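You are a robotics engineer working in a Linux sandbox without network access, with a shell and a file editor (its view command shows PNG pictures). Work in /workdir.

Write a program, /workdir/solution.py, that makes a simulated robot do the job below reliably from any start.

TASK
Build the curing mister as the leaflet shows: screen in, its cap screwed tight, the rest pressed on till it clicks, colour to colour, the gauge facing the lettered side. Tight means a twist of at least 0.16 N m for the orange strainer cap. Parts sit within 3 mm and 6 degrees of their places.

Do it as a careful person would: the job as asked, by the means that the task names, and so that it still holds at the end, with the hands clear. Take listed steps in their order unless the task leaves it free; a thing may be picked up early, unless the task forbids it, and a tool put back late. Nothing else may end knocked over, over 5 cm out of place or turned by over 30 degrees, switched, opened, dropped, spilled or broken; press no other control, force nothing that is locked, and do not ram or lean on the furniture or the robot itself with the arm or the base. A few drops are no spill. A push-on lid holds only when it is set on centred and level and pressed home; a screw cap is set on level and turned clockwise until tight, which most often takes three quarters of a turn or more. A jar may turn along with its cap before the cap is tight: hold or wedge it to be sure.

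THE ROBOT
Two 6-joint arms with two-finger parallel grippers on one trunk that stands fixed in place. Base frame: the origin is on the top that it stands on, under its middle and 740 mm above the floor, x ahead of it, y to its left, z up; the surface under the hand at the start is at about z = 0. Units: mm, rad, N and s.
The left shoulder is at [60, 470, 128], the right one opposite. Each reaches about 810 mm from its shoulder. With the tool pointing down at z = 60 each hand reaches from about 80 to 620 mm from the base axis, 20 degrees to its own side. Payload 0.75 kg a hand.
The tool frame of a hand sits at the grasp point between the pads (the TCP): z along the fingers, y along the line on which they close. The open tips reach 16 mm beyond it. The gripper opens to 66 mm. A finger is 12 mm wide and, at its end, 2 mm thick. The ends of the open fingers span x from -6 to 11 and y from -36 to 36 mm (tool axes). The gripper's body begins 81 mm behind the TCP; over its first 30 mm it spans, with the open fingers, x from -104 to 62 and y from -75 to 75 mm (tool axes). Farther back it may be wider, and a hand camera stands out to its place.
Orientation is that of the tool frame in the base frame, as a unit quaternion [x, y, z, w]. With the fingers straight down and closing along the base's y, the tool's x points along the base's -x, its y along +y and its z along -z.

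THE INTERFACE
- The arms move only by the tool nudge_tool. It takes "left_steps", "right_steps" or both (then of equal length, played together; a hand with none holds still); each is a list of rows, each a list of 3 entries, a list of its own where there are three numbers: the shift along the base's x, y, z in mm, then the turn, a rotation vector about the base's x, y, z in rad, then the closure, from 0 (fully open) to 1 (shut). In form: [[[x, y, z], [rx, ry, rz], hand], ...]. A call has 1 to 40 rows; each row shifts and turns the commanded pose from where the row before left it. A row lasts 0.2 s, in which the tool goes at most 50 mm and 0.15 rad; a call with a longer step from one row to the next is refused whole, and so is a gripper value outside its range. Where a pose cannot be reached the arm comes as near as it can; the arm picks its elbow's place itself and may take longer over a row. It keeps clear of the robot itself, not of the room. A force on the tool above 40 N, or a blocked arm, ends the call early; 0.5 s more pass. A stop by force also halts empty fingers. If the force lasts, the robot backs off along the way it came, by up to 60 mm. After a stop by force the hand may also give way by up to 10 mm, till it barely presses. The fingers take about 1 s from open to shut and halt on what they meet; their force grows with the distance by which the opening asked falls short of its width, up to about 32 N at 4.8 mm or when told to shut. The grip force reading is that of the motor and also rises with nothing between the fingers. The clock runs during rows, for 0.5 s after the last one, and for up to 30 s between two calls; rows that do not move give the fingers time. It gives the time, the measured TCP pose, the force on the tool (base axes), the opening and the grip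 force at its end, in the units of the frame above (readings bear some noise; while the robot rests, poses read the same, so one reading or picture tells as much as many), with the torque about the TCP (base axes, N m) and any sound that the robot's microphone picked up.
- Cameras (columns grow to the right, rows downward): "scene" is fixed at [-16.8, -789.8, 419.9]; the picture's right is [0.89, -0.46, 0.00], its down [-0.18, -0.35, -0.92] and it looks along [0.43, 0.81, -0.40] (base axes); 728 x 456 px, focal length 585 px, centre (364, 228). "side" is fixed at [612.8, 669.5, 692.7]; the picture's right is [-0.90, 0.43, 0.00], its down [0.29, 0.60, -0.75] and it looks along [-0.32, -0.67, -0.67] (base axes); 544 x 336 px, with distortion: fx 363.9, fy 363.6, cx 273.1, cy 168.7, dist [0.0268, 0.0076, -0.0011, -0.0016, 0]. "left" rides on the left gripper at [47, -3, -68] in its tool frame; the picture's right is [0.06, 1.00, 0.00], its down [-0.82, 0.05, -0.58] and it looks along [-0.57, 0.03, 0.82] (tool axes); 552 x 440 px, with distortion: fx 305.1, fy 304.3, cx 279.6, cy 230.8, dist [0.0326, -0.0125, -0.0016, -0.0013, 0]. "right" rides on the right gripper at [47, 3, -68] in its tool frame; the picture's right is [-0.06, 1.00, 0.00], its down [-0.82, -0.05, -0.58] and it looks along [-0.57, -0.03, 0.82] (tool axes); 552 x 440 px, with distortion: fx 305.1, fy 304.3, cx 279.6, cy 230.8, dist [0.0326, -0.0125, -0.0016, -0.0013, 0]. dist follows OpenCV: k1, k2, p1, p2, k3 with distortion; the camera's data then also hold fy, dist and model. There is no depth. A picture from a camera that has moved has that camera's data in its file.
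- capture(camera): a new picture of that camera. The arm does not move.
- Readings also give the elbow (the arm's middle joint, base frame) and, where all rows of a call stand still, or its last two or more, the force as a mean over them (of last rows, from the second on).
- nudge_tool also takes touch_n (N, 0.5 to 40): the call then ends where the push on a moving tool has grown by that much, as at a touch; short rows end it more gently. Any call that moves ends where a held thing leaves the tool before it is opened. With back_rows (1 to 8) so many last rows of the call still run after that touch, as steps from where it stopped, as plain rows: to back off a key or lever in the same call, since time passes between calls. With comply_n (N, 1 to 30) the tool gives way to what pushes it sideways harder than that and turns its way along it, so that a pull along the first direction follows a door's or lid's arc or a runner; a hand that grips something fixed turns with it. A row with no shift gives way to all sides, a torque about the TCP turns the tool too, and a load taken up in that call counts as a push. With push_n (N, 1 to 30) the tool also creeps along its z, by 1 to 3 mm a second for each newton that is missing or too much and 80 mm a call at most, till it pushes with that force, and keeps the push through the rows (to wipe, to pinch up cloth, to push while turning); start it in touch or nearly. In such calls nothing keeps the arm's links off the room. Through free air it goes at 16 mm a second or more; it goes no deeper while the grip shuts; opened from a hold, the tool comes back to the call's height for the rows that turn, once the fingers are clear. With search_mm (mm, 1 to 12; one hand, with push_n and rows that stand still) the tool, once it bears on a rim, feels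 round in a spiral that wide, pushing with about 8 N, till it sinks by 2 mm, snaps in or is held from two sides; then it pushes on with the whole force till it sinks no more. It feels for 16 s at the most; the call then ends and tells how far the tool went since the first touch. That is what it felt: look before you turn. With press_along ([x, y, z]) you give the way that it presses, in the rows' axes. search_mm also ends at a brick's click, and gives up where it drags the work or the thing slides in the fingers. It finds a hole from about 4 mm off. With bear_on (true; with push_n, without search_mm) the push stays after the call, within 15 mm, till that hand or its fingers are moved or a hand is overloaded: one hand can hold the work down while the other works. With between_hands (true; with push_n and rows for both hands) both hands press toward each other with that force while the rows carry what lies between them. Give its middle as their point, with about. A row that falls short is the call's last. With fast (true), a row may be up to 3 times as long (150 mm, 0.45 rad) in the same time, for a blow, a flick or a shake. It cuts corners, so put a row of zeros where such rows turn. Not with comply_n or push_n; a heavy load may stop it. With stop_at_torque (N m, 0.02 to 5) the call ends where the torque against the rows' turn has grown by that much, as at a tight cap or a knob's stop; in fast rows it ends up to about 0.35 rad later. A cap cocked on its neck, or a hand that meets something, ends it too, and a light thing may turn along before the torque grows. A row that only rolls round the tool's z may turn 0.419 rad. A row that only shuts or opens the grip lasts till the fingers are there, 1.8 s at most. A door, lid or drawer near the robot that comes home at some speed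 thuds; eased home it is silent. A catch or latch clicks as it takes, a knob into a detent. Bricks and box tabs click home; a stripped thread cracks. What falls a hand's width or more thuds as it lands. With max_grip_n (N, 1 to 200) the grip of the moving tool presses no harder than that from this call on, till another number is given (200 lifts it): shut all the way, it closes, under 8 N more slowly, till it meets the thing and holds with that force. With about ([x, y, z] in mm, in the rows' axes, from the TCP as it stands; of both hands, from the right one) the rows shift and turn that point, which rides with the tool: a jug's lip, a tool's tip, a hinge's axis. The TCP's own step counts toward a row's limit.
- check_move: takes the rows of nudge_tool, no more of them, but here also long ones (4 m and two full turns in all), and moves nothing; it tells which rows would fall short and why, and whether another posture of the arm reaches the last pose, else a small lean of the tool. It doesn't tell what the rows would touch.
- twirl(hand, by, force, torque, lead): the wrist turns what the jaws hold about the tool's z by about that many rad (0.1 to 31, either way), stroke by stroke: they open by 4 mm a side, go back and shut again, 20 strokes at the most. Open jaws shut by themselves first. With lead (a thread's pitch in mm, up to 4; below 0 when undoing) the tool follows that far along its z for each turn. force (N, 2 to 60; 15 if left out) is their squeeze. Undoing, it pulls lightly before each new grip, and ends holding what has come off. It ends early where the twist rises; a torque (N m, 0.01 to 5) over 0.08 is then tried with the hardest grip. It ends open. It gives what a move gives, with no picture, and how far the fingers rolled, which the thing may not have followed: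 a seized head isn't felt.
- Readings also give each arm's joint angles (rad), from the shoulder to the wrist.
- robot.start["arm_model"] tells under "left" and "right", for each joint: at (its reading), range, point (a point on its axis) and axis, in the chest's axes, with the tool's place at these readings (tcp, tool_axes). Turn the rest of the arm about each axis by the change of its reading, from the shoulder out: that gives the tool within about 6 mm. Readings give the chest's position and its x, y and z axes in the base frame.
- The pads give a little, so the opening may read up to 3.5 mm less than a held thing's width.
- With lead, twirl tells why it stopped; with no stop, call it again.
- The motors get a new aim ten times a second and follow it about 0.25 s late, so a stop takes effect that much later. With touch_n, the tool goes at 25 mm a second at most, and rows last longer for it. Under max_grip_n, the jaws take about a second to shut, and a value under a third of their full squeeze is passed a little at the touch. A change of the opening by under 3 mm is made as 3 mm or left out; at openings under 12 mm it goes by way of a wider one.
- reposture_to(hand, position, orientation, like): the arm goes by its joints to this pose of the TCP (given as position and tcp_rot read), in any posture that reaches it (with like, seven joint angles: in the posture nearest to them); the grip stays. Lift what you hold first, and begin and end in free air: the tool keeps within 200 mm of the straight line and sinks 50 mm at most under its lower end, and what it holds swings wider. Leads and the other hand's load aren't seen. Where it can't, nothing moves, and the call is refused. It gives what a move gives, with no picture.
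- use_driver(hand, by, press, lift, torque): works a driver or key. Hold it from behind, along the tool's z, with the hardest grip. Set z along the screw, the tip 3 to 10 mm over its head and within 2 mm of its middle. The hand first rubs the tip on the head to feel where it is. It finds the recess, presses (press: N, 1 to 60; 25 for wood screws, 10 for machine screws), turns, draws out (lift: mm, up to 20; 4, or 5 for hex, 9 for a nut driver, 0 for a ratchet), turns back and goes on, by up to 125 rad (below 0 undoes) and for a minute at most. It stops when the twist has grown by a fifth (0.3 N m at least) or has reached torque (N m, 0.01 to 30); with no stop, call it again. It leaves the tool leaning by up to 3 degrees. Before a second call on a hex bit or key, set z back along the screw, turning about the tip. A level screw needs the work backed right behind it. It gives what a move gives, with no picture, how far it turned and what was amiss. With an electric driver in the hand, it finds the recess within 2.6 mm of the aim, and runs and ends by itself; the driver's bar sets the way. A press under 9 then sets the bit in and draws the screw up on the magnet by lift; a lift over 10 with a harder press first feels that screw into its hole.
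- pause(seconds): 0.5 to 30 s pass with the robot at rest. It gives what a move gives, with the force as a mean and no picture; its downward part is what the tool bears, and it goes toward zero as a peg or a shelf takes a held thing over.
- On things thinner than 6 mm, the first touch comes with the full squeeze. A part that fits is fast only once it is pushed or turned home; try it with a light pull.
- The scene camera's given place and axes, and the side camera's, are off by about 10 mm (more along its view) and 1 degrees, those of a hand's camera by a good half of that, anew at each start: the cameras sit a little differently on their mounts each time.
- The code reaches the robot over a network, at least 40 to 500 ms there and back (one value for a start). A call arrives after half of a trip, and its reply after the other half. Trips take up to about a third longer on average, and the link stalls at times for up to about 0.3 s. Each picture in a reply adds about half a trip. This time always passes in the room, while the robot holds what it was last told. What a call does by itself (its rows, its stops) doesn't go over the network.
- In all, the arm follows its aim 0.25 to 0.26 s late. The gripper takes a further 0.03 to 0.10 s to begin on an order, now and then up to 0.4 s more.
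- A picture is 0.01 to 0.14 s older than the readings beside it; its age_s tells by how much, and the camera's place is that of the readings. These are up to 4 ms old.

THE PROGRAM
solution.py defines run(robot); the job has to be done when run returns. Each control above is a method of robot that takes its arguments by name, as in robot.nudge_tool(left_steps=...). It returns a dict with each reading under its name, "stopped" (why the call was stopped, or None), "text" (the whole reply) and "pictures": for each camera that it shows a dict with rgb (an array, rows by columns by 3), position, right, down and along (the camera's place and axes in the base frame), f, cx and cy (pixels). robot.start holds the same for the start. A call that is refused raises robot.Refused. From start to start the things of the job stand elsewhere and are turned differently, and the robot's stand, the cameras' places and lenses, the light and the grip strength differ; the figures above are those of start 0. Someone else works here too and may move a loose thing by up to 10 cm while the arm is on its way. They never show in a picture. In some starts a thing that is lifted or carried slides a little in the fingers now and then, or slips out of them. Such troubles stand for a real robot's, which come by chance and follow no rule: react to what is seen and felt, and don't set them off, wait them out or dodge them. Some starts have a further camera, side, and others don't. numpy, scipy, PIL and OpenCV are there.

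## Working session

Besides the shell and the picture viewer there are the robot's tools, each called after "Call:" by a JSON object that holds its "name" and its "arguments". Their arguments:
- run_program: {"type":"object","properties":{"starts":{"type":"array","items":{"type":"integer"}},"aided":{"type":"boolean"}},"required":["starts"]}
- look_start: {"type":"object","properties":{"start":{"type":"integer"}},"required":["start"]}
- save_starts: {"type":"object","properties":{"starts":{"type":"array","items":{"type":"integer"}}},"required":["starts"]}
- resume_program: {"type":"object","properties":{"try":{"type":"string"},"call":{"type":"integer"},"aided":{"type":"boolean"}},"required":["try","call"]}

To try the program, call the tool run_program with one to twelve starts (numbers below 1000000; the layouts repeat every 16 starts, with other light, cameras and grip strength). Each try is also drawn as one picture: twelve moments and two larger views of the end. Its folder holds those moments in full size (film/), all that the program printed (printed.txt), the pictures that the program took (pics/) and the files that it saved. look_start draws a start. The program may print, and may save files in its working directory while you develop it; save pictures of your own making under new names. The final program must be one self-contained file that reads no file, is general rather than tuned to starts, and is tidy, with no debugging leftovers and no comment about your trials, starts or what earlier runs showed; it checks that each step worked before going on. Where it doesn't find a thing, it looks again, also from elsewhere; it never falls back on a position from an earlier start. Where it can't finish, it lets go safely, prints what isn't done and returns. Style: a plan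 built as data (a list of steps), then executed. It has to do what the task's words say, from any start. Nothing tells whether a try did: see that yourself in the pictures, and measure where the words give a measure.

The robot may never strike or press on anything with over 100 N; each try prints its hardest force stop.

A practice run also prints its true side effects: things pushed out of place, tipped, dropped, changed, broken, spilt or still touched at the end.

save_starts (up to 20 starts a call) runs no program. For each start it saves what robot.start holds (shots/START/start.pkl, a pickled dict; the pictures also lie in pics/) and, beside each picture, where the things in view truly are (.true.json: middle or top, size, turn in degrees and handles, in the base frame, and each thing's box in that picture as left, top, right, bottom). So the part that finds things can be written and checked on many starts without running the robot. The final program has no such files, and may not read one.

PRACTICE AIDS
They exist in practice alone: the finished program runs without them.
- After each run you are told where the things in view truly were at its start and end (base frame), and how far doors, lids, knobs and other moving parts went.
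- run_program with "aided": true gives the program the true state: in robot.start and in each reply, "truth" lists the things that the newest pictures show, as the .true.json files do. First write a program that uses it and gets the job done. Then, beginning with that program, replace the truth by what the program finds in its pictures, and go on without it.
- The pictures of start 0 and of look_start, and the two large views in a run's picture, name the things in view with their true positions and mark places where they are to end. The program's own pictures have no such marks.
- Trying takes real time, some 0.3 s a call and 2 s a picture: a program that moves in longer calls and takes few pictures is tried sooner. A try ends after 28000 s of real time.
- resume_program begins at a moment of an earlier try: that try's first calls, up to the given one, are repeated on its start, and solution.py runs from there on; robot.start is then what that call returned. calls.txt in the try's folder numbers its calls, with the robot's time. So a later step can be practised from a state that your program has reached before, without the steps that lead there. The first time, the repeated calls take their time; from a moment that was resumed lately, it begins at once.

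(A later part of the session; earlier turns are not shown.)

Call:
{"name": "run_program", "arguments": {"starts": [48,49,50,51,52,53,54,55], "aided": true}}

```text
start 48: the program ran to its end; ended at 1863 s after 937 calls; force stops 1, the hardest at 40 N; side effects: none; picture: runs/022_start48/film.png
truly, at the start (base frame, mm): mister block middle [371.0, 174.0, 36.0], turned -179.0 degrees; strainer screen middle [162.0, 213.0, 21.0], turned 159.0 degrees; red riser middle [355.0, -176.0, 22.0], turned -179.0 degrees; red nozzle middle [480.0, -338.0, 22.0], turned 60.0 degrees; red tap knob middle [195.0, -386.0, 14.0], turned 1.0 degrees; yellow riser middle [413.0, -315.0, 64.0], turned -90.0 degrees; yellow nozzle middle [326.0, -397.0, 10.0], turned -112.0 degrees; yellow tap knob middle [292.0, -187.0, 26.0], turned 21.0 degrees; green riser middle [413.0, -245.0, 76.0], turned -90.0 degrees; green nozzle middle [454.0, -282.0, 22.0], turned -172.0 degrees; green tap knob middle [269.0, -347.0, 26.0], turned -13.0 degrees; pressure gauge middle [386.0, 285.0, 22.0], turned -53.0 degrees; blue hose tail middle [509.0, 308.0, 22.0], turned 107.0 degrees; black drain cap middle [161.0, 304.0, 10.0], turned 162.0 degrees; orange strainer cap middle [259.0, 392.0, 33.0], turned 71.0 degrees; mister ware board middle [353.0, 50.0, 12.0], turned -90.0 degrees
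truly, at the end (base frame, mm): mister block middle [365.0, 163.0, 36.0], turned -176.0 degrees; strainer screen middle [482.0, 147.0, 58.0], turned 119.0 degrees; red riser middle [352.0, 132.0, 79.0], turned -84.0 degrees; red nozzle middle [351.0, 132.0, 123.0], turned -83.0 degrees; red tap knob middle [348.0, 193.0, 54.0], turned -54.0 degrees; yellow riser middle [299.0, 129.0, 92.0], turned -156.0 degrees; yellow nozzle middle [299.0, 129.0, 147.0], turned -27.0 degrees; yellow tap knob middle [295.0, 190.0, 54.0], turned -61.0 degrees; green riser middle [246.0, 125.0, 104.0], turned 9.0 degrees; green nozzle middle [246.0, 125.0, 172.0], turned -122.0 degrees; green tap knob middle [242.0, 186.0, 54.0], turned 46.0 degrees; pressure gauge middle [411.0, 136.0, 70.0], turned -177.0 degrees; blue hose tail middle [412.0, 197.0, 63.0], turned 32.0 degrees; black drain cap middle [480.0, 207.0, 50.0], turned 49.0 degrees; orange strainer cap middle [481.0, 147.0, 66.0], turned -93.0 degrees; yellow cloth middle [119.0, 672.0, 21.0], its own corners [[70.0, 698.0, 1.0], [133.0, 585.0, 3.0], [111.0, 724.0, 53.0], [172.0, 772.0, 1.0]], 18% lying open

start 49: the program ran to its end; ended at 1671 s after 1020 calls; force stops 6, the hardest at 51 N; side effects: none; picture: runs/022_start49/film.png
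truly, at the start (base frame, mm): mister block middle [356.0, 97.0, 36.0], turned -70.0 degrees; strainer screen middle [337.0, 467.0, 33.0], turned 178.0 degrees; red riser middle [493.0, -343.0, 22.0], turned 110.0 degrees; red nozzle middle [455.0, -349.0, 22.0], turned -59.0 degrees; red tap knob middle [285.0, -330.0, 26.0], turned -173.0 degrees; yellow riser middle [413.0, -315.0, 64.0], turned -90.0 degrees; yellow nozzle middle [498.0, -244.0, 22.0], turned -124.0 degrees; yellow tap knob middle [159.0, -207.0, 14.0], turned -153.0 degrees; green riser middle [413.0, -245.0, 76.0], turned -90.0 degrees; green nozzle middle [450.0, -190.0, 22.0], turned -145.0 degrees; green tap knob middle [311.0, -388.0, 14.0], turned -170.0 degrees; pressure gauge middle [483.0, 290.0, 22.0], turned -30.0 degrees; blue hose tail middle [497.0, 350.0, 22.0], turned 132.0 degrees; black drain cap middle [237.0, 326.0, 22.0], turned 109.0 degrees; orange strainer cap middle [137.0, 337.0, 21.0], turned -86.0 degrees; mister ware board middle [353.0, 50.0, 12.0], turned -90.0 degrees
truly, at the end (base frame, mm): mister block middle [349.0, 94.0, 36.0], turned -70.0 degrees; strainer screen middle [332.0, 210.0, 58.0], turned -85.0 degrees; red riser middle [382.0, 90.0, 79.0], turned -176.0 degrees; red nozzle middle [382.0, 90.0, 123.0], turned -135.0 degrees; red tap knob middle [324.0, 69.0, 54.0], turned -3.0 degrees; yellow riser middle [400.0, 40.0, 92.0], turned 124.0 degrees; yellow nozzle middle [400.0, 40.0, 147.0], turned -171.0 degrees; yellow tap knob middle [342.0, 19.0, 54.0], turned 20.0 degrees; green riser middle [418.0, -10.0, 104.0], turned 140.0 degrees; green nozzle middle [418.0, -10.0, 173.0], turned -147.0 degrees; green tap knob middle [360.0,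 -30.0, 54.0], turned -11.0 degrees; pressure gauge middle [362.0, 146.0, 70.0], turned -70.0 degrees; blue hose tail middle [302.0, 130.0, 63.0], turned -147.0 degrees; black drain cap middle [275.0, 193.0, 50.0], turned -156.0 degrees; orange strainer cap middle [332.0, 210.0, 66.0], turned 43.0 degrees; yellow cloth middle [119.0, 672.0, 21.0], its own corners [[70.0, 698.0, 1.0], [133.0, 585.0, 3.0], [111.0, 724.0, 53.0], [172.0, 772.0, 1.0]], 18% lying open

start 50: the program ran to its end; ended at 1956 s after 1118 calls; force stops 0; side effects: none; picture: runs/022_start50/film.png
truly, at the start (base frame, mm): mister block middle [371.0, 68.0, 36.0], turned -179.0 degrees; strainer screen middle [326.0, 397.0, 33.0], turned -166.0 degrees; red riser middle [472.0, -230.0, 22.0], turned 123.0 degrees; red nozzle middle [495.0, -305.0, 22.0], turned -1.0 degrees; red tap knob middle [252.0, -413.0, 14.0], turned -100.0 degrees; yellow riser middle [413.0, -315.0, 64.0], turned -90.0 degrees; yellow nozzle middle [395.0, -181.0, 22.0], turned -87.0 degrees; yellow tap knob middle [174.0, -223.0, 14.0], turned -34.0 degrees; green riser middle [413.0, -245.0, 76.0], turned -90.0 degrees; green nozzle middle [378.0, -365.0, 22.0], turned -104.0 degrees; green tap knob middle [275.0, -282.0, 26.0], turned 25.0 degrees; pressure gauge middle [436.0, 377.0, 22.0], turned 60.0 degrees; blue hose tail middle [499.0, 372.0, 22.0], turned -72.0 degrees; black drain cap middle [267.0, 312.0, 22.0], turned -117.0 degrees; orange strainer cap middle [192.0, 323.0, 33.0], turned 110.0 degrees; mister ware board middle [353.0, 50.0, 12.0], turned -90.0 degrees
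truly, at the end (base frame, mm): mister block middle [364.0, 66.0, 36.0], turned -174.0 degrees; strainer screen middle [481.0, 53.0, 58.0], turned -32.0 degrees; red riser middle [352.0, 35.0, 79.0], turned -166.0 degrees; red nozzle middle [352.0, 35.0, 122.0], turned -102.0 degrees; red tap knob middle [346.0, 96.0, 54.0], turned -142.0 degrees; yellow riser middle [299.0, 30.0, 92.0], turned 174.0 degrees; yellow nozzle middle [299.0, 30.0, 147.0], turned -75.0 degrees; yellow tap knob middle [293.0, 90.0, 54.0], turned -89.0 degrees; green riser middle [247.0, 24.0, 104.0], turned 174.0 degrees; green nozzle middle [247.0, 24.0, 172.0], turned 28.0 degrees; green tap knob middle [240.0, 85.0, 54.0], turned -133.0 degrees; pressure gauge middle [412.0, 41.0, 70.0], turned -172.0 degrees; blue hose tail middle [411.0, 102.0, 63.0], turned 127.0 degrees; black drain cap middle [478.0, 114.0, 50.0], turned -19.0 degrees; orange strainer cap middle [481.0, 54.0, 66.0], turned -18.0 degrees; yellow cloth middle [119.0, 672.0, 21.0], its own corners [[70.0, 698.0, 1.0], [133.0, 585.0, 3.0], [111.0, 724.0, 53.0], [172.0, 772.0, 1.0]], 18% lying open

start 51: the program ran to its end; ended at 2243 s after 1345 calls; force stops 0; side effects: none; picture: runs/022_start51/film.png
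truly, at the start (base frame, mm): mister block middle [323.0, 78.0, 36.0], turned -172.0 degrees; strainer screen middle [314.0, 375.0, 33.0], turned 136.0 degrees; red riser middle [338.0, -380.0, 16.0], turned -59.0 degrees; red nozzle middle [485.0, -301.0, 21.0], turned 94.0 degrees; red tap knob middle [213.0, -281.0, 26.0], turned -30.0 degrees; yellow riser middle [413.0, -315.0, 64.0], turned -90.0 degrees; yellow nozzle middle [500.0, -185.0, 22.0], turned 116.0 degrees; yellow tap knob middle [99.0, -68.0, 14.0], turned -130.0 degrees; green riser middle [413.0, -245.0, 76.0], turned -90.0 degrees; green nozzle middle [457.0, -233.0, 22.0], turned 118.0 degrees; green tap knob middle [309.0, -310.0, 26.0], turned -32.0 degrees; pressure gauge middle [401.0, 400.0, 22.0], turned -120.0 degrees; blue hose tail middle [406.0, 349.0, 22.0], turned -130.0 degrees; black drain cap middle [171.0, 288.0, 10.0], turned 96.0 degrees; orange strainer cap middle [194.0, 341.0, 33.0], turned -133.0 degrees; mister ware board middle [353.0, 50.0, 12.0], turned -90.0 degrees
truly, at the end (base frame, mm): mister block middle [309.0, 79.0, 36.0], turned -169.0 degrees; strainer screen middle [427.0, 77.0, 58.0], turned 10.0 degrees; red riser middle [300.0, 46.0, 79.0], turned -155.0 degrees; red nozzle middle [300.0, 46.0, 123.0], turned 119.0 degrees; red tap knob middle [289.0, 106.0, 54.0], turned -24.0 degrees; yellow riser middle [248.0, 36.0, 92.0], turned -170.0 degrees; yellow nozzle middle [248.0, 36.0, 148.0], turned -6.0 degrees; yellow tap knob middle [237.0, 96.0, 54.0], turned 73.0 degrees; green riser middle [196.0, 26.0, 104.0], turned 44.0 degrees; green nozzle middle [196.0, 26.0, 173.0], turned -4.0 degrees; green tap knob middle [185.0, 85.0, 54.0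], turned -158.0 degrees; pressure gauge middle [359.0, 58.0, 70.0], turned -169.0 degrees; blue hose tail middle [352.0, 119.0, 63.0], turned -29.0 degrees; black drain cap middle [418.0, 137.0, 50.0], turned -119.0 degrees; orange strainer cap middle [427.0, 77.0, 66.0], turned 110.0 degrees; yellow cloth middle [119.0, 672.0, 21.0], its own corners [[70.0, 698.0, 1.0], [133.0, 585.0, 3.0], [111.0, 724.0, 53.0], [172.0, 772.0, 1.0]], 18% lying open

start 52: the program ran to its end; ended at 2236 s after 1313 calls; force stops 1, the hardest at 40 N; side effects: none; picture: runs/022_start52/film.png
truly, at the start (base frame, mm): mister block middle [376.0, 28.0, 36.0], turned 89.0 degrees; strainer screen middle [156.0, 221.0, 11.0], turned -88.0 degrees; red riser middle [380.0, -358.0, 22.0], turned -84.0 degrees; red nozzle middle [552.0, -239.0, 10.0], turned 71.0 degrees; red tap knob middle [249.0, -260.0, 26.0], turned -150.0 degrees; yellow riser middle [413.0, -315.0, 64.0], turned -90.0 degrees; yellow nozzle middle [469.0, -447.0, 10.0], turned -95.0 degrees; yellow tap knob middle [244.0, -118.0, 26.0], turned -162.0 degrees; green riser middle [413.0, -245.0, 76.0], turned -90.0 degrees; green nozzle middle [360.0, -210.0, 21.0], turned -115.0 degrees; green tap knob middle [314.0, -291.0, 26.0], turned -58.0 degrees; pressure gauge middle [443.0, 363.0, 22.0], turned 124.0 degrees; blue hose tail middle [363.0, 320.0, 22.0], turned -138.0 degrees; black drain cap middle [233.0, 263.0, 22.0], turned -2.0 degrees; orange strainer cap middle [245.0, 421.0, 33.0], turned 82.0 degrees; mister ware board middle [353.0, 50.0, 12.0], turned -90.0 degrees
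truly, at the end (base frame, mm): mister block middle [364.0, 14.0, 36.0], turned 88.0 degrees; strainer screen middle [337.0, -99.0, 58.0], turned -177.0 degrees; red riser middle [334.0, 30.0, 79.0], turned -180.0 degrees; red nozzle middle [334.0, 30.0, 122.0], turned 110.0 degrees; red tap knob middle [395.0, 29.0, 54.0], turned 33.0 degrees; yellow riser middle [336.0, 83.0, 92.0], turned 163.0 degrees; yellow nozzle middle [336.0, 83.0, 148.0], turned 103.0 degrees; yellow tap knob middle [397.0, 82.0, 54.0], turned 139.0 degrees; green riser middle [337.0, 136.0, 104.0], turned 161.0 degrees; green nozzle middle [337.0, 136.0, 172.0], turned -108.0 degrees; green tap knob middle [398.0, 135.0, 54.0], turned -79.0 degrees; pressure gauge middle [332.0, -30.0, 70.0], turned 90.0 degrees; blue hose tail middle [393.0, -36.0, 63.0], turned 143.0 degrees; black drain cap middle [396.0, -105.0, 50.0], turned 50.0 degrees; orange strainer cap middle [336.0, -100.0, 66.0], turned 159.0 degrees; yellow cloth middle [119.0, 672.0, 21.0], its own corners [[70.0, 698.0, 1.0], [133.0, 585.0, 3.0], [111.0, 724.0, 53.0], [172.0, 772.0, 1.0]], 18% lying open
not done: green nozzle: it does not click

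start 53: the program ran to its end; ended at 2248 s after 1827 calls; force stops 33, the hardest at 78 N; side effects: ms riser green is still touched; mist head leaflet is still touched; picture: runs/022_start53/film.png
truly, at the start (base frame, mm): mister block middle [375.0, 56.0, 36.0], turned 50.0 degrees; strainer screen middle [370.0, 439.0, 33.0], turned 159.0 degrees; red riser middle [469.0, -291.0, 22.0], turned -141.0 degrees; red nozzle middle [462.0, -232.0, 22.0], turned 4.0 degrees; red tap knob middle [203.0, -302.0, 26.0], turned -82.0 degrees; yellow riser middle [413.0, -325.0, 64.0], turned -90.0 degrees; yellow nozzle middle [378.0, -218.0, 22.0], turned -115.0 degrees; yellow tap knob middle [282.0, -131.0, 26.0], turned 119.0 degrees; green riser middle [413.0, -255.0, 76.0], turned -90.0 degrees; green nozzle middle [389.0, -375.0, 22.0], turned -147.0 degrees; green tap knob middle [284.0, -295.0, 26.0], turned 52.0 degrees; pressure gauge middle [472.0, 301.0, 22.0], turned 156.0 degrees; blue hose tail middle [380.0, 288.0, 22.0], turned -111.0 degrees; black drain cap middle [241.0, 421.0, 22.0], turned -103.0 degrees; orange strainer cap middle [156.0, 282.0, 21.0], turned -86.0 degrees; mister ware board middle [355.0, 40.0, 12.0], turned -90.0 degrees
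truly, at the end (base frame, mm): mister block middle [277.0, 154.0, 36.0], turned 74.0 degrees; strainer screen middle [221.0, 51.0, 58.0], turned 85.0 degrees; red riser middle [471.0, -294.0, 22.0], turned 133.0 degrees; red nozzle middle [466.0, -235.0, 22.0], turned 93.0 degrees; red tap knob middle [208.0, -307.0, 26.0], turned -82.0 degrees; yellow riser middle [418.0, -332.0, 64.0], turned -91.0 degrees; yellow nozzle middle [383.0, -224.0, 22.0], turned 92.0 degrees; yellow tap knob middle [288.0, -137.0, 26.0], turned 118.0 degrees; green riser middle [306.0, -438.0, 309.0], turned -44.0 degrees; green nozzle middle [391.0, -382.0, 22.0], turned -156.0 degrees; green tap knob middle [289.0, -301.0, 26.0], turned 51.0 degrees; pressure gauge middle [481.0, 295.0, 22.0], turned 155.0 degrees; blue hose tail middle [328.0, 334.0, 22.0], turned 163.0 degrees; black drain cap middle [251.0, 415.0, 22.0], turned -103.0 degrees; orange strainer cap middle [331.0, 449.0, 33.0], turned -52.0 degrees; mister leaflet middle [674.0, 25.0, 145.0], turned -90.0 degrees
not done: strainer cap: the arm was stopped on its way
not done: green riser: it is not to be found
not done: yellow riser: it is not to be found
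not done: red riser: it is not to be found
not done: green nozzle: the green riser has to come first
not done: yellow nozzle: the yellow riser has to come first
not done: red nozzle: the red riser has to come first
not done: gauge: it is not to be found
not done: green knob: it is not to be found
not done: yellow knob: it is not to be found
not done: red knob: it is not to be found
not done: hose tail: it is not to be found
not done: drain cap: it is not to be found
not done: finish: the arm was stopped on its way

start 54: the program ran to its end; ended at 1740 s after 914 calls; force stops 0; side effects: none; picture: runs/022_start54/film.png
truly, at the start (base frame, mm): mister block middle [323.0, 22.0, 36.0], turned -163.0 degrees; strainer screen middle [200.0, 199.0, 33.0], turned -23.0 degrees; red riser middle [531.0, -179.0, 16.0], turned 120.0 degrees; red nozzle middle [374.0, -215.0, 21.0], turned 156.0 degrees; red tap knob middle [168.0, -265.0, 14.0], turned 86.0 degrees; yellow riser middle [413.0, -315.0, 64.0], turned -90.0 degrees; yellow nozzle middle [426.0, -354.0, 21.0], turned -169.0 degrees; yellow tap knob middle [206.0, -150.0, 26.0], turned -4.0 degrees; green riser middle [413.0, -245.0, 76.0], turned -90.0 degrees; green nozzle middle [313.0, -118.0, 21.0], turned 155.0 degrees; green tap knob middle [302.0, -252.0, 26.0], turned -26.0 degrees; pressure gauge middle [448.0, 274.0, 22.0], turned -177.0 degrees; blue hose tail middle [436.0, 346.0, 22.0], turned 31.0 degrees; black drain cap middle [162.0, 284.0, 10.0], turned 119.0 degrees; orange strainer cap middle [309.0, 427.0, 33.0], turned -111.0 degrees; mister ware board middle [353.0, 50.0, 12.0], turned -90.0 degrees
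truly, at the end (base frame, mm): mister block middle [320.0, 21.0, 36.0], turned -160.0 degrees; strainer screen middle [437.0, 37.0, 58.0], turned -136.0 degrees; red riser middle [316.0, -12.0, 79.0], turned -59.0 degrees; red nozzle middle [316.0, -12.0, 123.0], turned -43.0 degrees; red tap knob middle [295.0, 45.0, 54.0], turned 154.0 degrees; yellow riser middle [266.0, -30.0, 92.0], turned 170.0 degrees; yellow nozzle middle [266.0, -30.0, 148.0], turned -65.0 degrees; yellow tap knob middle [245.0, 28.0, 54.0], turned -133.0 degrees; green riser middle [216.0, -48.0, 104.0], turned 60.0 degrees; green nozzle middle [216.0, -48.0, 173.0], turned -34.0 degrees; green tap knob middle [195.0, 10.0, 54.0], turned -93.0 degrees; pressure gauge middle [372.0, 8.0, 70.0], turned -160.0 degrees; blue hose tail middle [356.0, 67.0, 63.0], turned 68.0 degrees; black drain cap middle [419.0, 95.0, 50.0], turned 64.0 degrees; orange strainer cap middle [436.0, 37.0, 66.0], turned -11.0 degrees; yellow cloth middle [119.0, 672.0, 21.0], its own corners [[70.0, 698.0, 1.0], [133.0, 585.0, 3.0], [111.0, 724.0, 53.0], [172.0, 772.0, 1.0]], 18% lying open

start 55: the program ran to its end; ended at 1682 s after 981 calls; force stops 0; side effects: none; picture: runs/022_start55/film.png
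truly, at the start (base frame, mm): mister block middle [342.0, 100.0, 36.0], turned -16.0 degrees; strainer screen middle [245.0, 224.0, 33.0], turned 36.0 degrees; red riser middle [346.0, -317.0, 22.0], turned 149.0 degrees; red nozzle middle [333.0, -229.0, 22.0], turned 146.0 degrees; red tap knob middle [216.0, -244.0, 26.0], turned 158.0 degrees; yellow riser middle [416.0, -313.0, 64.0], turned -90.0 degrees; yellow nozzle middle [495.0, -191.0, 22.0], turned 169.0 degrees; yellow tap knob middle [252.0, -81.0, 26.0], turned 10.0 degrees; green riser middle [415.0, -243.0, 76.0], turned -90.0 degrees; green nozzle middle [488.0, -313.0, 22.0], turned -138.0 degrees; green tap knob middle [292.0, -365.0, 26.0], turned -107.0 degrees; pressure gauge middle [500.0, 296.0, 22.0], turned -109.0 degrees; blue hose tail middle [514.0, 375.0, 22.0], turned -105.0 degrees; black drain cap middle [282.0, 308.0, 22.0], turned -40.0 degrees; orange strainer cap middle [289.0, 418.0, 33.0], turned 76.0 degrees; mister ware board middle [355.0, 52.0, 12.0], turned -90.0 degrees
truly, at the end (base frame, mm): mister block middle [338.0, 93.0, 36.0], turned -18.0 degrees; strainer screen middle [236.0, 153.0, 58.0], turned 26.0 degrees; red riser middle [361.0, 117.0, 79.0], turned -110.0 degrees; red nozzle middle [361.0, 117.0, 122.0], turned -151.0 degrees; red tap knob middle [342.0, 59.0, 54.0], turned -79.0 degrees; yellow riser middle [412.0, 100.0, 92.0], turned 172.0 degrees; yellow nozzle middle [412.0, 101.0, 148.0], turned 118.0 degrees; yellow tap knob middle [393.0, 42.0, 54.0], turned -5.0 degrees; green riser middle [462.0, 84.0, 104.0], turned 54.0 degrees; green nozzle middle [462.0, 84.0, 172.0], turned -130.0 degrees; green tap knob middle [443.0, 26.0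, 54.0], turned 43.0 degrees; pressure gauge middle [304.0, 136.0, 70.0], turned -19.0 degrees; blue hose tail middle [281.0, 79.0, 63.0], turned -114.0 degrees; black drain cap middle [214.0, 96.0, 50.0], turned -174.0 degrees; orange strainer cap middle [236.0, 152.0, 66.0], turned -99.0 degrees; yellow cloth middle [119.0, 672.0, 21.0], its own corners [[70.0, 698.0, 1.0], [133.0, 585.0, 3.0], [111.0, 724.0, 53.0], [172.0, 772.0, 1.0]], 18% lying open
```

```bash
cd /workdir; grep -n "SETBACK\|VALUEERROR\|REFUSED\|!! stopped s\|!! short\|make_room\|loosen_all\|FORCED" runs/022*/log.txt | grep -v start53 | cut -c1-170 | sed 's/runs.022_//; s/.log.txt//'
```

```text
start48:312: 581  1150   37    !! stopped stopped in row 2 (right hand): the force on the tool passed its limit at 40 N (the readings are from after the 
start48:316: 585  1155   38   SETBACK in press_on it does not click
start49:2:   0     0    1  LEDGE FORCED
start49:49: 123   204   18    !! short ["left hand out of reach, approached as far as the arm can: row 3 (row 3: the arm would meet the robot's body; sho
start49:50: 124   205   18     !! short ["left hand out of reach, approached as far as the arm can: row 1 (row 1: the arm would meet the robot's body; sh
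start49:51: 125   206   18     !! short ["left hand out of reach, approached as far as the arm can: row 1 (row 1: the arm would meet the robot's body; sh
start49:52: 126   206   18     !! short ["left hand out of reach, approached as far as the arm can: row 1 (row 1: the arm would meet the robot's body; sh
start49:53: 127   207   18     !! short ["left hand out of reach, approached as far as the arm can: row 1 (row 1: the arm would meet the robot's body; sh
start49:56: 131   212   18    SETBACK in pick the hand does not get there
start49:73: 158   255   19     !! stopped stopped in row 2 (left hand): the force on the tool passed its limit at 40 N (the readings are from after the s
start49:75: 162   260   19     !! stopped stopped in row 7 (left hand): the force on the tool passed its limit at 40 N (the readings are from after the s
start49:80: 169   271   19     !! stopped stopped in row 2 (left hand): the force on the tool passed its limit at 40 N (the readings are from after the s
start49:82: 172   276   19     !! stopped stopped in row 8 (left hand): the force on the tool passed its limit at 40 N (the readings are from after the s
start49:84: 173   280   19     !! stopped stopped in row 19 (left hand): the force on the tool passed its limit at 40 N (the readings are from after the 
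start49:88: 175   281   20    SETBACK in lower_onto it has shifted in the fingers
start49:92: 180   288   20     !! stopped stopped in row 3 (left hand): the force on the tool passed its limit at 51 N (the readings are from after the s
start49:93: 181   290   20     SETBACK in set_down the arm was stopped on its way
start49:326: 624  1025   44    !! stopped stopped in row 3 (right hand): the held thing left the tool; the commanded pose is now the measured one heard N
start49:590: 973  1584   67   SETBACK in press_on it does not click
start50:136: 378   619   28   make_room green riser
start50:151: 407   668   30   make_room green riser
start50:166: 434   718   33   make_room green riser
start50:179: 454   753   35   make_room green riser
start50:194: 482   804   38   make_room green riser
start50:209: 511   867   45   make_room green riser
start50:210: 511   867   45    SETBACK in make_room no grip leads to the seat
start50:559:1043  1826  107    SETBACK in lower_onto it does not sit in the fingers as it should
start51:2:   0     0    1  LEDGE FORCED
start51:39: 105   176   18    SETBACK in lower_onto it has shifted in the fingers
start51:65: 145   230   20    SETBACK in lower_onto it has shifted in the fingers
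start51:175: 414   663   27    SETBACK in lower_onto the block is not where it was
start51:248: 530   846   34    SETBACK in press_home it does not sit in the fingers as it should
start51:470: 778  1254   50   SETBACK in press_on it does not go in
start51:526: 850  1395   54   SETBACK in press_on it is not seen on its seat
start51:536: 872  1434   56   make_room red nozzle
start51:537: 872  1434   56    SETBACK in make_room no grip leads to the seat
start51:541: 874  1437   56   make_room red nozzle
start51:542: 874  1437   56    SETBACK in make_room no grip leads to the seat
start52:29: 120   204   26    SETBACK in lower_onto the block is not where it was
start52:58: 164   288   29    SETBACK in lower_onto it has shifted in the fingers
start52:275: 547   963   46   SETBACK in press_on it does not click
start52:390: 712  1237   57   SETBACK in press_on it does not click
start52:424: 756  1293   58   SETBACK in press_on it does not click
start52:455: 795  1345   59   SETBACK in press_on it does not click
start52:654:1099  1919   92    SETBACK in lower_onto it has shifted in the fingers
start52:710:1181  2063   98     !! stopped stopped in row 3 (left hand): the force on the tool passed its limit at 40 N (the readings are from after the 
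start52:717:1186  2070   99   SETBACK in press_on it does not click
start52:750:1229  2125  100   SETBACK in press_on it does not click
start52:781:1270  2178  101   SETBACK in press_on it does not click
start52:811:1309  2229  103   SETBACK in press_on it does not click
start54:47: 125   229   20    SETBACK in pick it is not where it was
start54:199: 447   810   32    !! stopped stopped in row 8 (right hand): the held thing left the tool; the commanded pose is now the measured one heard N
start54:200: 448   812   32    SETBACK in set_down the arm was stopped on its way
start54:516: 874  1672   70    SETBACK in lower_onto it has shifted in the fingers
start55:2:   0     0    1  LEDGE FORCED
start55:189: 416   717   28    SETBACK in press_home it does not sit in the fingers as it should
start55:212: 437   754   29    SETBACK in pick it does not sit in the fingers as it should
start55:292: 514   894   34    SETBACK in lower_onto the block is not where it was
```

```bash
cd /workdir; head -150 runs/022_start53/log.txt | cut -c1-200
```

```text
   0     0    1  /workdir/runs/022_start53
   0     0    1  LEDGE FORCED
   0     0    1  get_ready 
  14    17    1  survey 
  14    17    1   find_block 
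  17    21    2    take_in> #5 True sup 0.94 n 884 moved [ -9.  -14.9   8.5   1. ]
  20    26    2    take_in> #6 True sup 0.87 n 837 moved [-0.8  2.9  2.7  0.5]
  23    35    2    take_in> #7 True sup 0.90 n 810 moved [-1.2 -0.8 -0.8  0.3]
  26    38    3    take_in> #8 True sup 0.88 n 803 moved [ 0.1 -0.4 -0.4  0.2]
  44    64    3   find_block 
  49    78    4    take_in> #15 True sup 0.92 n 843 moved [-6.5  1.1  6.6 -3.3]
  52    84    4    take_in> #16 True sup 0.94 n 693 moved [ 0.4  0.4 -0.3 -0.3]
  55    90    4    take_in> #17 True sup 0.94 n 904 moved [-0.  -0.2  0.7  0.1]
  58    96    4    take_in> #18 True sup 0.97 n 747 moved [-0.7  0.6 -0.7 -0.1]
  76   120   17   locate> #24 green riser 0.81 err [ 1.6 -0.2 -1.2] tilt 0/0; strainer cap 0.94 err [-0.6  1.1 -2.1] tilt 90/89; hose tail 0.92 err [ 0.4  1.3 -1.1] tilt 98/97; yellow riser 0.76 err [
  76   120   25   locate> #24 
  76   120   25  survey> board [354.67  41.65] missing ['screen']
  76   120   25  drop_in screen
  76   120   25   survey 
  76   120   25    find_block 
  81   149   25     take_in> #25 True sup 0.93 n 842 moved [-0.9 -0.1 -0.5  0. ]
  84   157   26     take_in> #26 True sup 0.94 n 678 moved [-0.9 -0.6 -0.6 -0.1]
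 102   179   26    find_block 
 107   189   27     take_in> #33 True sup 0.87 n 656 moved [ 0.7  0.3 -0.4  0.2]
 110   195   27     take_in> #34 True sup 0.96 n 698 moved [ 0.6  0.1  0.7 -0. ]
 128   216   35    locate> #40 green riser 0.80 err [ 1.4  0.2 -1.3] tilt 0/0; red knob 0.99 err [ 0.6 -1.1 -2.1] tilt 0/0; strainer cap 0.94 err [-2.3  2.5 -2.6] tilt 89/89; hose tail 0.89 err [-1.6 
 128   216   41    locate> #40 gauge 0.73 err [-0.8  1.2 -1.3] tilt 90/91
 128   216   41   survey> board [354.67  41.65] missing []
 128   216   41   inspect screen
 136   246   41    locate> #42 screen 0.84 err [-0.3  1.6 -2.6] tilt 1/0
 136   246   41   route> left lean 0 r 11 cost 1.7 spot None
 136   246   41   pick screen
 140   251   41    judge #43 0.90 moved [ 0.5  0.8  0.6  0.   0.  -0. ] err [ 0.1  2.4 -2. ] tilt 1/0
 141   253   42    settle> True [0.3 0.3 0.4]
 142   255   42    settle> True [-0.8 -0.4  0.6]
 145   259   42    find_in_hand> #44 sup 0.79 n 112 change [-0.2 -0.   0.3  0.1 -0.3 -0. ] y -0.2 w 20.8 err [-0.   2.4 -2. ] tilt 1/0
 145   259   42   lower_onto 
 148   265   42    find_in_hand> #45 sup 0.91 n 115 change [-0.2  0.1  0.8 -0.1  0.1  0. ] y -0.0 w 20.8 err [-2.1  2.3 -0.3] tilt 0/1
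 148   265   42    take_in> #45 True sup 0.83 n 191 moved [-0.4  0.4  1.6  0.2]
 150   268   42    find_in_hand> #46 sup 0.88 n 112 change [ 0.1 -0.1 -0.6  0.1  0.  -0. ] y -0.1 w 20.8 err [-1.1  1.5  0.1] tilt 0/1
 150   268   42    take_in> #46 True sup 0.86 n 149 moved [-0.2 -0.1  0.8  0.2]
 151   270   42    settle> True [-0.3 -0.5  1.1]
 152   275   42    wiggle_to> over [0.9 1.6 9.2] entry 22.0 F [-0.9, 1.9, 1.0] T [-0.36, -0.02, -0.01] w 20.8
 154   277   42     find_in_hand> #47 sup 0.81 n 64 change [ 2.2  0.3  0.  -0.6  3.7  0. ] y 0.2 w 20.8 err [-1.1  0.6 -1.2] tilt 3/4
 154   277   42     take_in> #47 True sup 0.83 n 117 moved [-0.3  0.1 -0.5  0.2]
 154   277   42    slides_in> True [ 0.35 -1.1  -0.37]
 154   277   42   let_go F [-4.4, 6.7, 5.7] T [-0.01, -0.05, 0.0] w 20.8
 159   284   42     take_in> #48 True sup 0.81 n 195 moved [ 0.  -0.   1.   0.1]
 159   284   42    fit_on_seat> #48 [ 0.2  0.4 -0.  -0.3  0.5 -0. ]
 159   284   42   sits_right> True err [-1.3  0.   0.2] tilt 0/0 TRUE off [1. 1. 0.] tilt 0 yaw 26 blk [375.0, 56.0] 50.0
 159   284   42  drop_in> DONE screen
 159   284   42  screw_on strainer cap
 159   284   42   inspect strainer cap
 166   294   43    locate> #50 strainer cap 0.93 err [ 0.3 -1.4  0.5] tilt 91/89
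 166   294   43   route> left lean 44 r 21 cost 1.9 spot None
 166   294   43   pick strainer cap
 171   310   44    judge #51 0.73 moved [ 3.2  2.5  0.2 -0.5  5.  -0.2] err [ 3.5  1.  -1.2] tilt 96/89
 172   312   44    settle> True [-0.4 -0.1  0.4]
 174   314   44    settle> True [-0.4  0.5 -0.2]
 177   319   44    find_in_hand> #52 sup 0.50 n 173 change [ 0.9  0.   0.3 -0.6  1.2  0.8] y 0.2 w 39.7 err [ 2.7  0.  -0.3] tilt 97/90
 177   319   44   lower_onto 
 180   329   44    find_in_hand> #53 sup 0.55 n 166 change [ 0.2  0.1  0.3 -0.3  1.5  0.4] y 0.2 w 39.7 err [0.1 0.3 2.9] tilt 2/174
 180   329   45    take_in> #53 True sup 0.91 n 304 moved [-0.  -1.7  0.8  0.1]
 181   331   45    settle> True [-1.1  1.   0.7]
 183   332   45    find_in_hand> #54 sup 0.63 n 177 change [ 1.  -0.   1.2  0.8 -7.3 -1.1] y 0.2 w 39.7 err [-1.5  0.8  1. ] tilt 9/172
 183   332   45    take_in> #54 True sup 0.92 n 305 moved [-0.1 -0.7  0.1  0. ]
 189   340   45    settle> False [ 5.7  0.2 14.1]
 190   343   45     !! stopped stopped in row 10 (left hand): the force on the tool passed its limit at 40 N (the readings are from after the stop); the commanded pose is now the measured one heard No
 190   343   45    wiggle_to> over [ 3.3 -5.2 32. ] entry 14.0 F [-1.2, 5.2, -0.6] T [-0.23, 0.09, -0.18] w 39.7
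 191   349   45    wiggle_to> over [ 3.  -5.6 30.5] entry 14.0 F [1.4, 3.2, 25.2] T [0.0, -0.24, -0.23] w 39.7
 193   350   45    find_in_hand> #55 sup 0.65 n 162 change [-0.6  0.3 -4.  -0.4  4.2  0.4] y 0.5 w 39.7 err [-1.7  0.7  0.4] tilt 3/176
 193   350   45    take_in> #55 True sup 0.85 n 247 moved [-0.1 -0.3  0.  -0. ]
 199   358   45    settle> False [ 4.9 -0.9 15. ]
 200   359   45     !! stopped stopped in row 4 (left hand): the force on the tool passed its limit at 40 N (the readings are from after the stop); the commanded pose is now the measured one heard Non
 200   359   45    wiggle_to> over [ 2.8 -3.7 33.4] entry 14.0 F [-0.3, 6.0, 0.3] T [-0.24, 0.19, -0.2] w 39.7
 201   365   45    wiggle_to> over [ 2.4 -4.6 32.1] entry 14.0 F [1.2, -5.6, 26.0] T [0.15, -0.26, -0.2] w 39.7
 203   366   45    find_in_hand> #56 sup 0.61 n 161 change [ 0.1 -0.1 -2.9  0.2  4.6 -0.2] y 0.4 w 39.7 err [-2.3  0.8  0.5] tilt 4/176
 203   366   45    take_in> #56 True sup 0.94 n 279 moved [ 0.  -0.3  0.1 -0. ]
 209   374   46    settle> False [ 3.6 -1.4 15.1]
 210   377   46     !! stopped stopped in row 12 (left hand): the force on the tool passed its limit at 40 N (the readings are from after the stop); the commanded pose is now the measured one heard No
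 210   377   46    wiggle_to> over [ 3.3 -2.4 29.3] entry 14.0 F [-1.0, 9.8, -1.8] T [-0.27, 0.06, -0.21] w 39.7
 211   383   46    wiggle_to> over [ 2.8 -1.7 28.2] entry 14.0 F [1.0, -0.3, 22.2] T [-0.06, -0.29, -0.29] w 39.7
 213   384   46    find_in_hand> #57 sup 0.57 n 150 change [-7.5 -0.9 -2.5  0.6 -0.8 -0.8] y -0.5 w 39.7 err [0.8 0.9 2.3] tilt 3/176
 213   384   46    take_in> #57 True sup 0.81 n 357 moved [ 0.2 -0.6  0.1  0.1]
 219   392   46    settle> False [ 4.2  0.9 17.2]
 220   395   46     !! stopped stopped in row 14 (left hand): the force on the tool passed its limit at 40 N (the readings are from after the stop); the commanded pose is now the measured one heard No
 220   395   46    wiggle_to> over [-0.8 -3.1 33.7] entry 14.0 F [0.6, 2.0, 0.1] T [-0.18, 0.18, -0.12] w 39.7
 221   401   46    wiggle_to> over [ 2.2 -2.8 32.5] entry 14.0 F [1.0, 7.0, 24.4] T [-0.12, -0.53, -0.34] w 39.7
 223   402   46    find_in_hand> #58 sup 0.56 n 166 change [-3.8  1.2  0.7 -0.6 -3.6  0.7] y 0.6 w 39.7 err [1.2 2.5 1.6] tilt 5/178
 223   402   46    take_in> #58 True sup 0.85 n 359 moved [ 0.1 -0.1  0.1  0. ]
 229   410   46    settle> False [ 1.9 -0.9 12.4]
 230   412   46     !! stopped stopped in row 8 (left hand): the force on the tool passed its limit at 40 N (the readings are from after the stop); the commanded pose is now the measured one heard Non
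 230   412   46    wiggle_to> over [ 4.  -2.7 30.4] entry 14.0 F [-2.5, 11.0, -0.6] T [-0.25, 0.11, -0.18] w 39.7
 231   418   46    wiggle_to> over [ 5.4 -0.3 29.3] entry 14.0 F [4.7, -9.0, 24.5] T [0.09, -0.38, -0.14] w 39.7
 233   419   46    find_in_hand> #59 sup 0.63 n 188 change [-4.6  0.6 -4.5 -1.  -2.4  1.3] y 1.3 w 39.7 err [0.2 1.9 2.4] tilt 3/177
 233   419   47    take_in> #59 True sup 0.87 n 296 moved [-0. -0. -0. -0.]
 239   426   47    settle> False [ 4.9  1.9 17.8]
 240   428   47     !! stopped stopped in row 7 (left hand): the force on the tool passed its limit at 40 N (the readings are from after the stop); the commanded pose is now the measured one heard Non
 240   428   47    wiggle_to> over [ 1.9 -1.5 36.8] entry 14.0 F [-0.3, 5.2, 0.7] T [-0.17, 0.1, -0.12] w 39.7
 241   434   47    wiggle_to> over [ 4.4  3.6 35.3] entry 14.0 F [2.3, -3.6, 24.5] T [-0.11, -0.15, -0.29] w 39.7
 243   436   47    find_in_hand> #60 sup 0.64 n 170 change [-0.2  0.   0.2  0.2  0.  -0.3] y 1.3 w 39.7 err [0.8 2.3 2.1] tilt 2/175
 243   436   47    take_in> #60 True sup 0.55 n 247 moved [ 0.6 -0.5 -0.5 -0.2]
 249   443   47    settle> False [ 3.   2.8 17.3]
 250   445   47     !! stopped stopped in row 5 (left hand): the force on the tool passed its limit at 40 N (the readings are from after the stop); the commanded pose is now the measured one heard Non
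 250   445   47    wiggle_to> over [ 6.5 -0.1 36.2] entry 14.0 F [-0.6, 9.1, 0.4] T [-0.2, 0.02, -0.21] w 39.7
 251   451   47    wiggle_to> over [ 8.7  5.9 35.3] entry 14.0 F [1.3, 3.7, 22.1] T [-0.16, -0.27, -0.21] w 39.7
 253   452   47    find_in_hand> #61 sup 0.63 n 188 change [-0.4  0.1 -0.5 -0.4 -0.5  0.4] y 1.3 w 39.7 err [-0.5  2.4  2.5] tilt 1/174
 253   452   47    take_in> #61 True sup 0.57 n 246 moved [-0.4  0.3 -0.2 -0.1]
 259   460   47     !! stopped stopped in row 3 (left hand): the force on the tool passed its limit at 40 N (the readings are from after the stop); the commanded pose is now the measured one heard Non
 259   460   47    settle> False [ 4.2  4.7 18.8]
 260   466   47    wiggle_to> over [ 9.2  1.7 35.9] entry 14.0 F [2.7, -13.1, 24.5] T [-0.12, -0.41, -0.32] w 39.7
 261   472   48    wiggle_to> over [10.5  3.7 35.4] entry 14.0 F [0.0, 2.8, 23.6] T [-0.09, -0.18, -0.15] w 39.7
 261   472   48    SETBACK in lower_onto it does not go in
 261   472   48  recover 
 264   477   48   put_aside 
 264   477   48    set_down [100.46 279.37  20.7 ]
 265   478   48     !! stopped stopped (left hand): the force on the tool passed its limit at 45 N (the readings are from after the stop); the commanded pose is now the measured one heard None
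 269   494   48     settle> False [-0.5 24.5 -4.7]
 272   503   48     !! stopped stopped in row 10 (left hand): the force on the tool passed its limit at 40 N (the readings are from after the stop); the commanded pose is now the measured one heard No
 272   503   48     let_go F [1.4, -7.8, 4.5] T [-0.04, 0.12, 0.04] w 40.3
 277   509   48     judge #62 0.01 moved [-1.3 -3.5 -0.4 -0.  -0.  20.8] err [  8.1 -30.1  -0.7] tilt 90/180
 277   509   48  screw_on strainer cap
 277   509   48   inspect strainer cap
 278   510   48    !! stopped stopped (left hand): the force on the tool passed its limit at 52 N (the readings are from after the stop); the commanded pose is now the measured one heard None
 279   512   48    !! stopped stopped in row 3 (left hand): the force on the tool passed its limit at 56 N (the readings are from after the stop); the commanded pose is now the measured one heard None
 281   515   48    !! stopped stopped (left hand): the force on the tool passed its limit at 54 N (the readings are from after the stop); the commanded pose is now the measured one heard None
 282   516   48    !! stopped stopped in row 3 (left hand): the force on the tool passed its limit at 47 N (the readings are from after the stop); the commanded pose is now the measured one heard None
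 284   520   48    !! stopped stopped (left hand): the arm was blocked (arm near the robot's body); the commanded pose is now the measured one heard None
 287   525   48    locate> #63 strainer cap 0.84 err [-0.6  0.6  3.3] tilt 180/180
 287   525   50   route> left lean 140 r 21 cost 5.5 spot (array([265., 201.,  33.]), array([-1. , -0.2,  0. ]))
 287   525   50   pick strainer cap
 288   528   50    !! stopped stopped (left hand): the force on the tool passed its limit at 78 N (the readings are from after the stop); the commanded pose is now the measured one heard None
 290   530   50    !! stopped stopped in row 3 (left hand): the force on the tool passed its limit at 46 N (the readings are from after the stop); the commanded pose is now the measured one heard None
 291   532   50    SETBACK in pick the arm was stopped on its way
 291   532   50  recover 
 293   534   50  screw_on strainer cap
 293   534   51   route> left lean 140 r 21 cost 5.8 spot (array([252., 307.,  33.]), array([-0.7, -0.7,  0. ]))
 293   534   51   pick strainer cap
 294   537   51    !! stopped stopped (left hand): the force on the tool passed its limit at 56 N (the readings are from after the stop); the commanded pose is now the measured one heard None
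 296   541   51    judge #64 0.89 moved [ 0.5  0.3 -3.1 -0.1  0.5  0. ] err [-0.3  0.8  0.2] tilt 180/180
 300   548   51    settle> False [-12.6   7.2  -7.3]
 304   553   51    settle> True [-0.8 -0.4 -0.7]
 307   557   51    find_in_hand> #65 sup 0.71 n 172 change [-0.3 -0.   0.3 -2.1  2.  -1.6] y -0.3 w 41.0 err [-0.2  1.6 -0.1] tilt 176/173
 307   557   51   set_down [251.9  307.46  32.7 ]
 308   559   51    !! stopped stopped (left hand): the force on the tool passed its limit at 75 N (the readings are from after the stop); the commanded pose is now the measured one heard None
 309   560   51    !! stopped stopped in row 3 (left hand): the force on the tool passed its limit at 47 N (the readings are from after the stop); the commanded pose is now the measured one heard None
 310   562   51    SETBACK in set_down the arm was stopped on its way
 310   562   51  recover 
 312   564   51   !! stopped stopped in row 2 (left hand): the force on the tool passed its limit at 50 N (the readings are from after the stop); the commanded pose is now the measured one heard None
 313   568   51   put_aside 
```

```bash
cd /workdir; sed -n 150,260p runs/022_start53/log.txt | cut -c1-160; sed -n 255,300p runs/022_start53/calls.txt | cut -c1-330
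```

```text
 313   568   51   put_aside 
 313   568   51    set_down [333.08 205.5   32.7 ]
 314   569   52     !! stopped stopped (left hand): the force on the tool passed its limit at 57 N (the readings are from after the stop); the commanded pose is
 315   570   52     !! stopped stopped in row 3 (left hand): the force on the tool passed its limit at 47 N (the readings are from after the stop); the commande
 316   572   52     SETBACK in set_down the arm was stopped on its way
 316   572   52  recover 
 318   575   52   !! stopped stopped in row 3 (left hand): the force on the tool passed its limit at 40 N (the readings are from after the stop); the commanded 
 319   578   52   put_aside 
 319   578   52    set_down [126.37 107.92  20.7 ]
 320   579   52     !! stopped stopped (left hand): the force on the tool passed its limit at 57 N (the readings are from after the stop); the commanded pose is
 321   581   52     !! stopped stopped in row 3 (left hand): the force on the tool passed its limit at 40 N (the readings are from after the stop); the commande
 322   583   52     SETBACK in set_down the arm was stopped on its way
 322   583   52  recover 
 324   586   52   !! stopped stopped in row 3 (left hand): the force on the tool passed its limit at 40 N (the readings are from after the stop); the commanded 
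 325   589   52   put_aside 
 325   589   52    set_down [297.58 235.57  32.7 ]
 326   590   52     !! stopped stopped (left hand): the force on the tool passed its limit at 49 N (the readings are from after the stop); the commanded pose is
 327   592   52     !! stopped stopped in row 3 (left hand): the force on the tool passed its limit at 40 N (the readings are from after the stop); the commande
 328   594   52     SETBACK in set_down the arm was stopped on its way
 328   594   52  screw_on strainer cap
 328   594   52   search_near strainer cap
 329   596   52    !! stopped stopped (left hand): the force on the tool passed its limit at 58 N (the readings are from after the stop); the commanded pose is 
 330   602   53    !! short ['left hand out of reach, approached as far as the arm can: row 25 (row 25: joint 5 at its end (1 is at the shoulder); short by 19.0
 331   603   53    !! short ['left hand out of reach, approached as far as the arm can: row 1 (row 1: joint 5 at its end (1 is at the shoulder); short by 5.0 mm
 331   603   53    SETBACK in search_near the arm was stopped on its way
 331   603   53  recover 
 333   605   53   put_aside 
 333   605   53    set_down [235.   221.93  32.7 ]
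 333   605   53     REFUSED reposture_to it found no way there; nothing moved
 334   606   53     !! short ['left hand out of reach, approached as far as the arm can: row 1 (row 1: joint 5 at its end (1 is at the shoulder); short by 8.0 m
 335   607   53     !! short ['left hand out of reach, approached as far as the arm can: row 1 (row 1: joint 5 at its end (1 is at the shoulder); short by 4.0 m
 335   607   53     SETBACK in set_down the arm was stopped on its way
 335   607   53  recover 
 337   609   53   put_aside 
 337   609   53    set_down [220.41 208.47  32.7 ]
 337   609   53     REFUSED reposture_to it found no way there; nothing moved
 338   611   53     !! short ['left hand out of reach, approached as far as the arm can: row 1 (row 1: joint 5 at its end (1 is at the shoulder); short by 10.0 
 339   612   53     !! short ['left hand out of reach, approached as far as the arm can: row 1 (row 1: joint 5 at its end (1 is at the shoulder); short by 4.0 m
 339   612   53     SETBACK in set_down the arm was stopped on its way
 339   612   53  recover 
 341   614   53   put_aside 
 341   614   53    set_down [217.07 120.45  32.7 ]
 341   614   53     REFUSED reposture_to it found no way there; nothing moved
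 342   615   53     !! short ['left hand out of reach, approached as far as the arm can: row 1 (row 1: joint 5 at its end (1 is at the shoulder); short by 3.0 m
 343   616   53     !! short ['left hand out of reach, approached as far as the arm can: row 1 (row 1: joint 5 at its end (1 is at the shoulder); short by 4.0 m
 343   616   53     SETBACK in set_down the arm was stopped on its way
 343   616   53  press_on green riser
 343   616   53   inspect green riser
 343   616   53    REFUSED reposture_to it found no way there; nothing moved
 350   628   54    locate> #67 green riser 0.78 err [ 2.9  0.6 -0.8] tilt 0/0
 350   628   54   route> right lean 54 r 10 cost 3.6 spot None
 350   628   54   pick green riser
 354   633   54    judge #68 0.66 moved [ 0.2 -1.6 -1.6 -0.5 -0.2 -0. ] err [ 2.9 -0.5 -2.3] tilt 1/0
 355   635   54    settle> True [-0.1  0.2  0.8]
 356   637   54    settle> True [ 0.4 -0.2  1. ]
 359   641   54    find_in_hand> #69 sup 0.82 n 236 change [-0.7 -0.2 -0.4  0.1 -0.8 -0.2] y -0.2 w 19.8 err [ 2.3  0.7 -2.5] tilt 1/0
 359   641   54   lower_onto 
 362   650   55    find_in_hand> #70 sup 0.85 n 239 change [ 0.6  0.1 -0.1  0.   3.2  0. ] y -0.1 w 19.8 err [-0.8  4.1 -0.8] tilt 4/3
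 362   650   55    take_in> #70 False sup 0.18 n 138 moved [ -1.3   6.5 -10.1  -2.4]
 362   650   55    SETBACK in lower_onto the block is not where it was
 362   650   55  recover 
 364   652   55   find_block 
 370   662   56    take_in> #72 True sup 0.92 n 218 moved [-0.4  0.3  0.1  0. ]
 373   672   56    take_in> #73 True sup 0.96 n 378 moved [ 0.1  0.1 -0.4 -0.1]
 373   672   56   put_aside 
 373   672   56    set_down [270.17 186.91  32.7 ]
 375   678   56     REFUSED reposture_to it found no way there; nothing moved
 377   688   57     !! short ["left hand out of reach, approached as far as the arm can: row 20 (row 20: the arm would meet the robot's body; short by 7.0 mm an
 378   690   57      !! short ["left hand out of reach, approached as far as the arm can: row 3 (row 3: the arm would meet the robot's body; short by 12.0 mm an
 379   691   57      !! stopped stopped in row 4 (left hand): the force on the tool passed its limit at 60 N (the readings are from after the stop); the command
 379   691   57     settle> False [-20.8 198.2  37.6]
 380   693   57     !! stopped stopped in row 4 (left hand): the force on the tool passed its limit at 47 N (the readings are from after the stop); the commande
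 381   694   57     !! stopped stopped in row 3 (left hand): the arm was blocked (hand on something outside); the commanded pose is now the measured one heard N
 382   695   57     !! stopped stopped in row 3 (left hand): the arm was blocked (hand on something outside); the commanded pose is now the measured one heard N
 382   695   57     let_go F [2.3, -7.4, -1.2] T [0.32, -0.24, -0.09] w 40.6
 386   701   57      !! stopped stopped in row 9 (left hand): the arm was blocked (hand on something outside); the commanded pose is now the measured one heard 
 387   701   57     judge #74 0.00 moved [0. 0. 0. 0. 0. 0.] err [-61.5 -64.4  -0.3] tilt 90/88
 387   701   57   put_aside 
 387   701   57    set_down [ 112.35 -325.05   11.48]
 387   701   57     REFUSED reposture_to it found no way there; nothing moved
 388   703   57     !! stopped stopped in row 3 (left hand): the arm was blocked; the commanded pose is now the measured one heard None
 389   704   57     !! stopped stopped in row 3 (left hand): the arm was blocked; the commanded pose is now the measured one heard None
 389   704   57     SETBACK in set_down the arm was stopped on its way
 389   704   57  recover 
 391   707   57   put_aside 
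 391   707   57    set_down [  96.29 -322.66   11.48]
 391   707   57     REFUSED reposture_to it found no way there; nothing moved
 392   708   57     !! stopped stopped in row 4 (left hand): the arm was blocked; the commanded pose is now the measured one heard None
 393   710   57     !! stopped stopped in row 3 (left hand): the arm was blocked; the commanded pose is now the measured one heard None
 393   710   57     SETBACK in set_down the arm was stopped on its way
 393   710   57  recover 
 395   712   57   put_aside 
 395   712   58    set_down [  95.58 -309.9    11.48]
 395   712   58     REFUSED reposture_to it found no way there; nothing moved
 396   713   58     !! stopped stopped in row 3 (left hand): the arm was blocked; the commanded pose is now the measured one heard None
 397   716   58     SETBACK in set_down the arm was stopped on its way
 397   716   58  press_on yellow riser
 397   716   58   inspect yellow riser
 397   716   58    REFUSED reposture_to it found no way there; nothing moved
 398   718   58    !! short ['left hand out of reach, approached as far as the arm can: row 6 (row 6: joint 5 at its end (1 is at the shoulder); short by 5.0 mm
 399   719   58    !! short ['left hand out of reach, approached as far as the arm can: row 1 (row 1: joint 5 at its end (1 is at the shoulder); short by 12.0 m
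 399   719   58    REFUSED reposture_to it found no way there; nothing moved
 400   720   58    !! short ['left hand out of reach, approached as far as the arm can: row 2 (row 2: joint 5 at its end (1 is at the shoulder); short by 22.0 m
 401   721   58    !! short ['left hand out of reach, approached as far as the arm can: row 1 (row 1: joint 5 at its end (1 is at the shoulder); short by 10.0 m
 401   721   58    REFUSED reposture_to it found no way there; nothing moved
 402   722   58    !! short ['left hand out of reach, approached as far as the arm can: row 1 (row 1: joint 5 at its end (1 is at the shoulder); short by 10.0 m
 403   723   58    !! short ['left hand out of reach, approached as far as the arm can: row 1 (row 1: joint 5 at its end (1 is at the shoulder); short by 12.0 m
 403   723   58   search_near yellow riser
 403   723   58    REFUSED reposture_to it found no way there; nothing moved
 404   724   58    !! short ['left hand out of reach, approached as far as the arm can: row 1 (row 1: joint 5 at its end (1 is at the shoulder); short by 12.0 m
 405   725   58    !! short ['left hand out of reach, approached as far as the arm can: row 1 (row 1: joint 5 at its end (1 is at the shoulder); short by 21.0 m
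255 455.4 s nudge_tool
256 456.5 s nudge_tool
257 457.6 s nudge_tool
258 458.7 s nudge_tool
259 460.2 s nudge_tool
260 465.9 s nudge_tool
261 471.7 s nudge_tool
262 473.0 s nudge_tool
263 474.1 s nudge_tool
264 476.8 s nudge_tool
265 478.3 s reposture_to
266 485.5 s nudge_tool
267 490.6 s nudge_tool
268 492.1 s nudge_tool
269 493.7 s nudge_tool
270 497.4 s nudge_tool
271 500.3 s nudge_tool
272 502.9 s nudge_tool
273 504.0 s nudge_tool
274 505.1 s nudge_tool
275 506.3 s nudge_tool
276 508.8 s nudge_tool
277 509.0 s capture
278 510.4 s reposture_to
279 511.6 s nudge_tool
280 513.5 s nudge_tool
281 515.0 s reposture_to
282 516.3 s nudge_tool
283 518.2 s nudge_tool
284 519.6 s reposture_to
285 523.6 s nudge_tool
286 524.7 s nudge_tool
287 524.9 s capture
288 527.7 s reposture_to
289 528.8 s nudge_tool
290 530.0 s nudge_tool
291 531.9 s nudge_tool
292 533.1 s nudge_tool
293 534.2 s nudge_tool
294 536.6 s reposture_to
295 540.9 s nudge_tool
296 541.1 s capture
297 543.9 s nudge_tool
298 545.5 s nudge_tool
299 546.6 s nudge_tool
300 547.7 s nudge_tool
```

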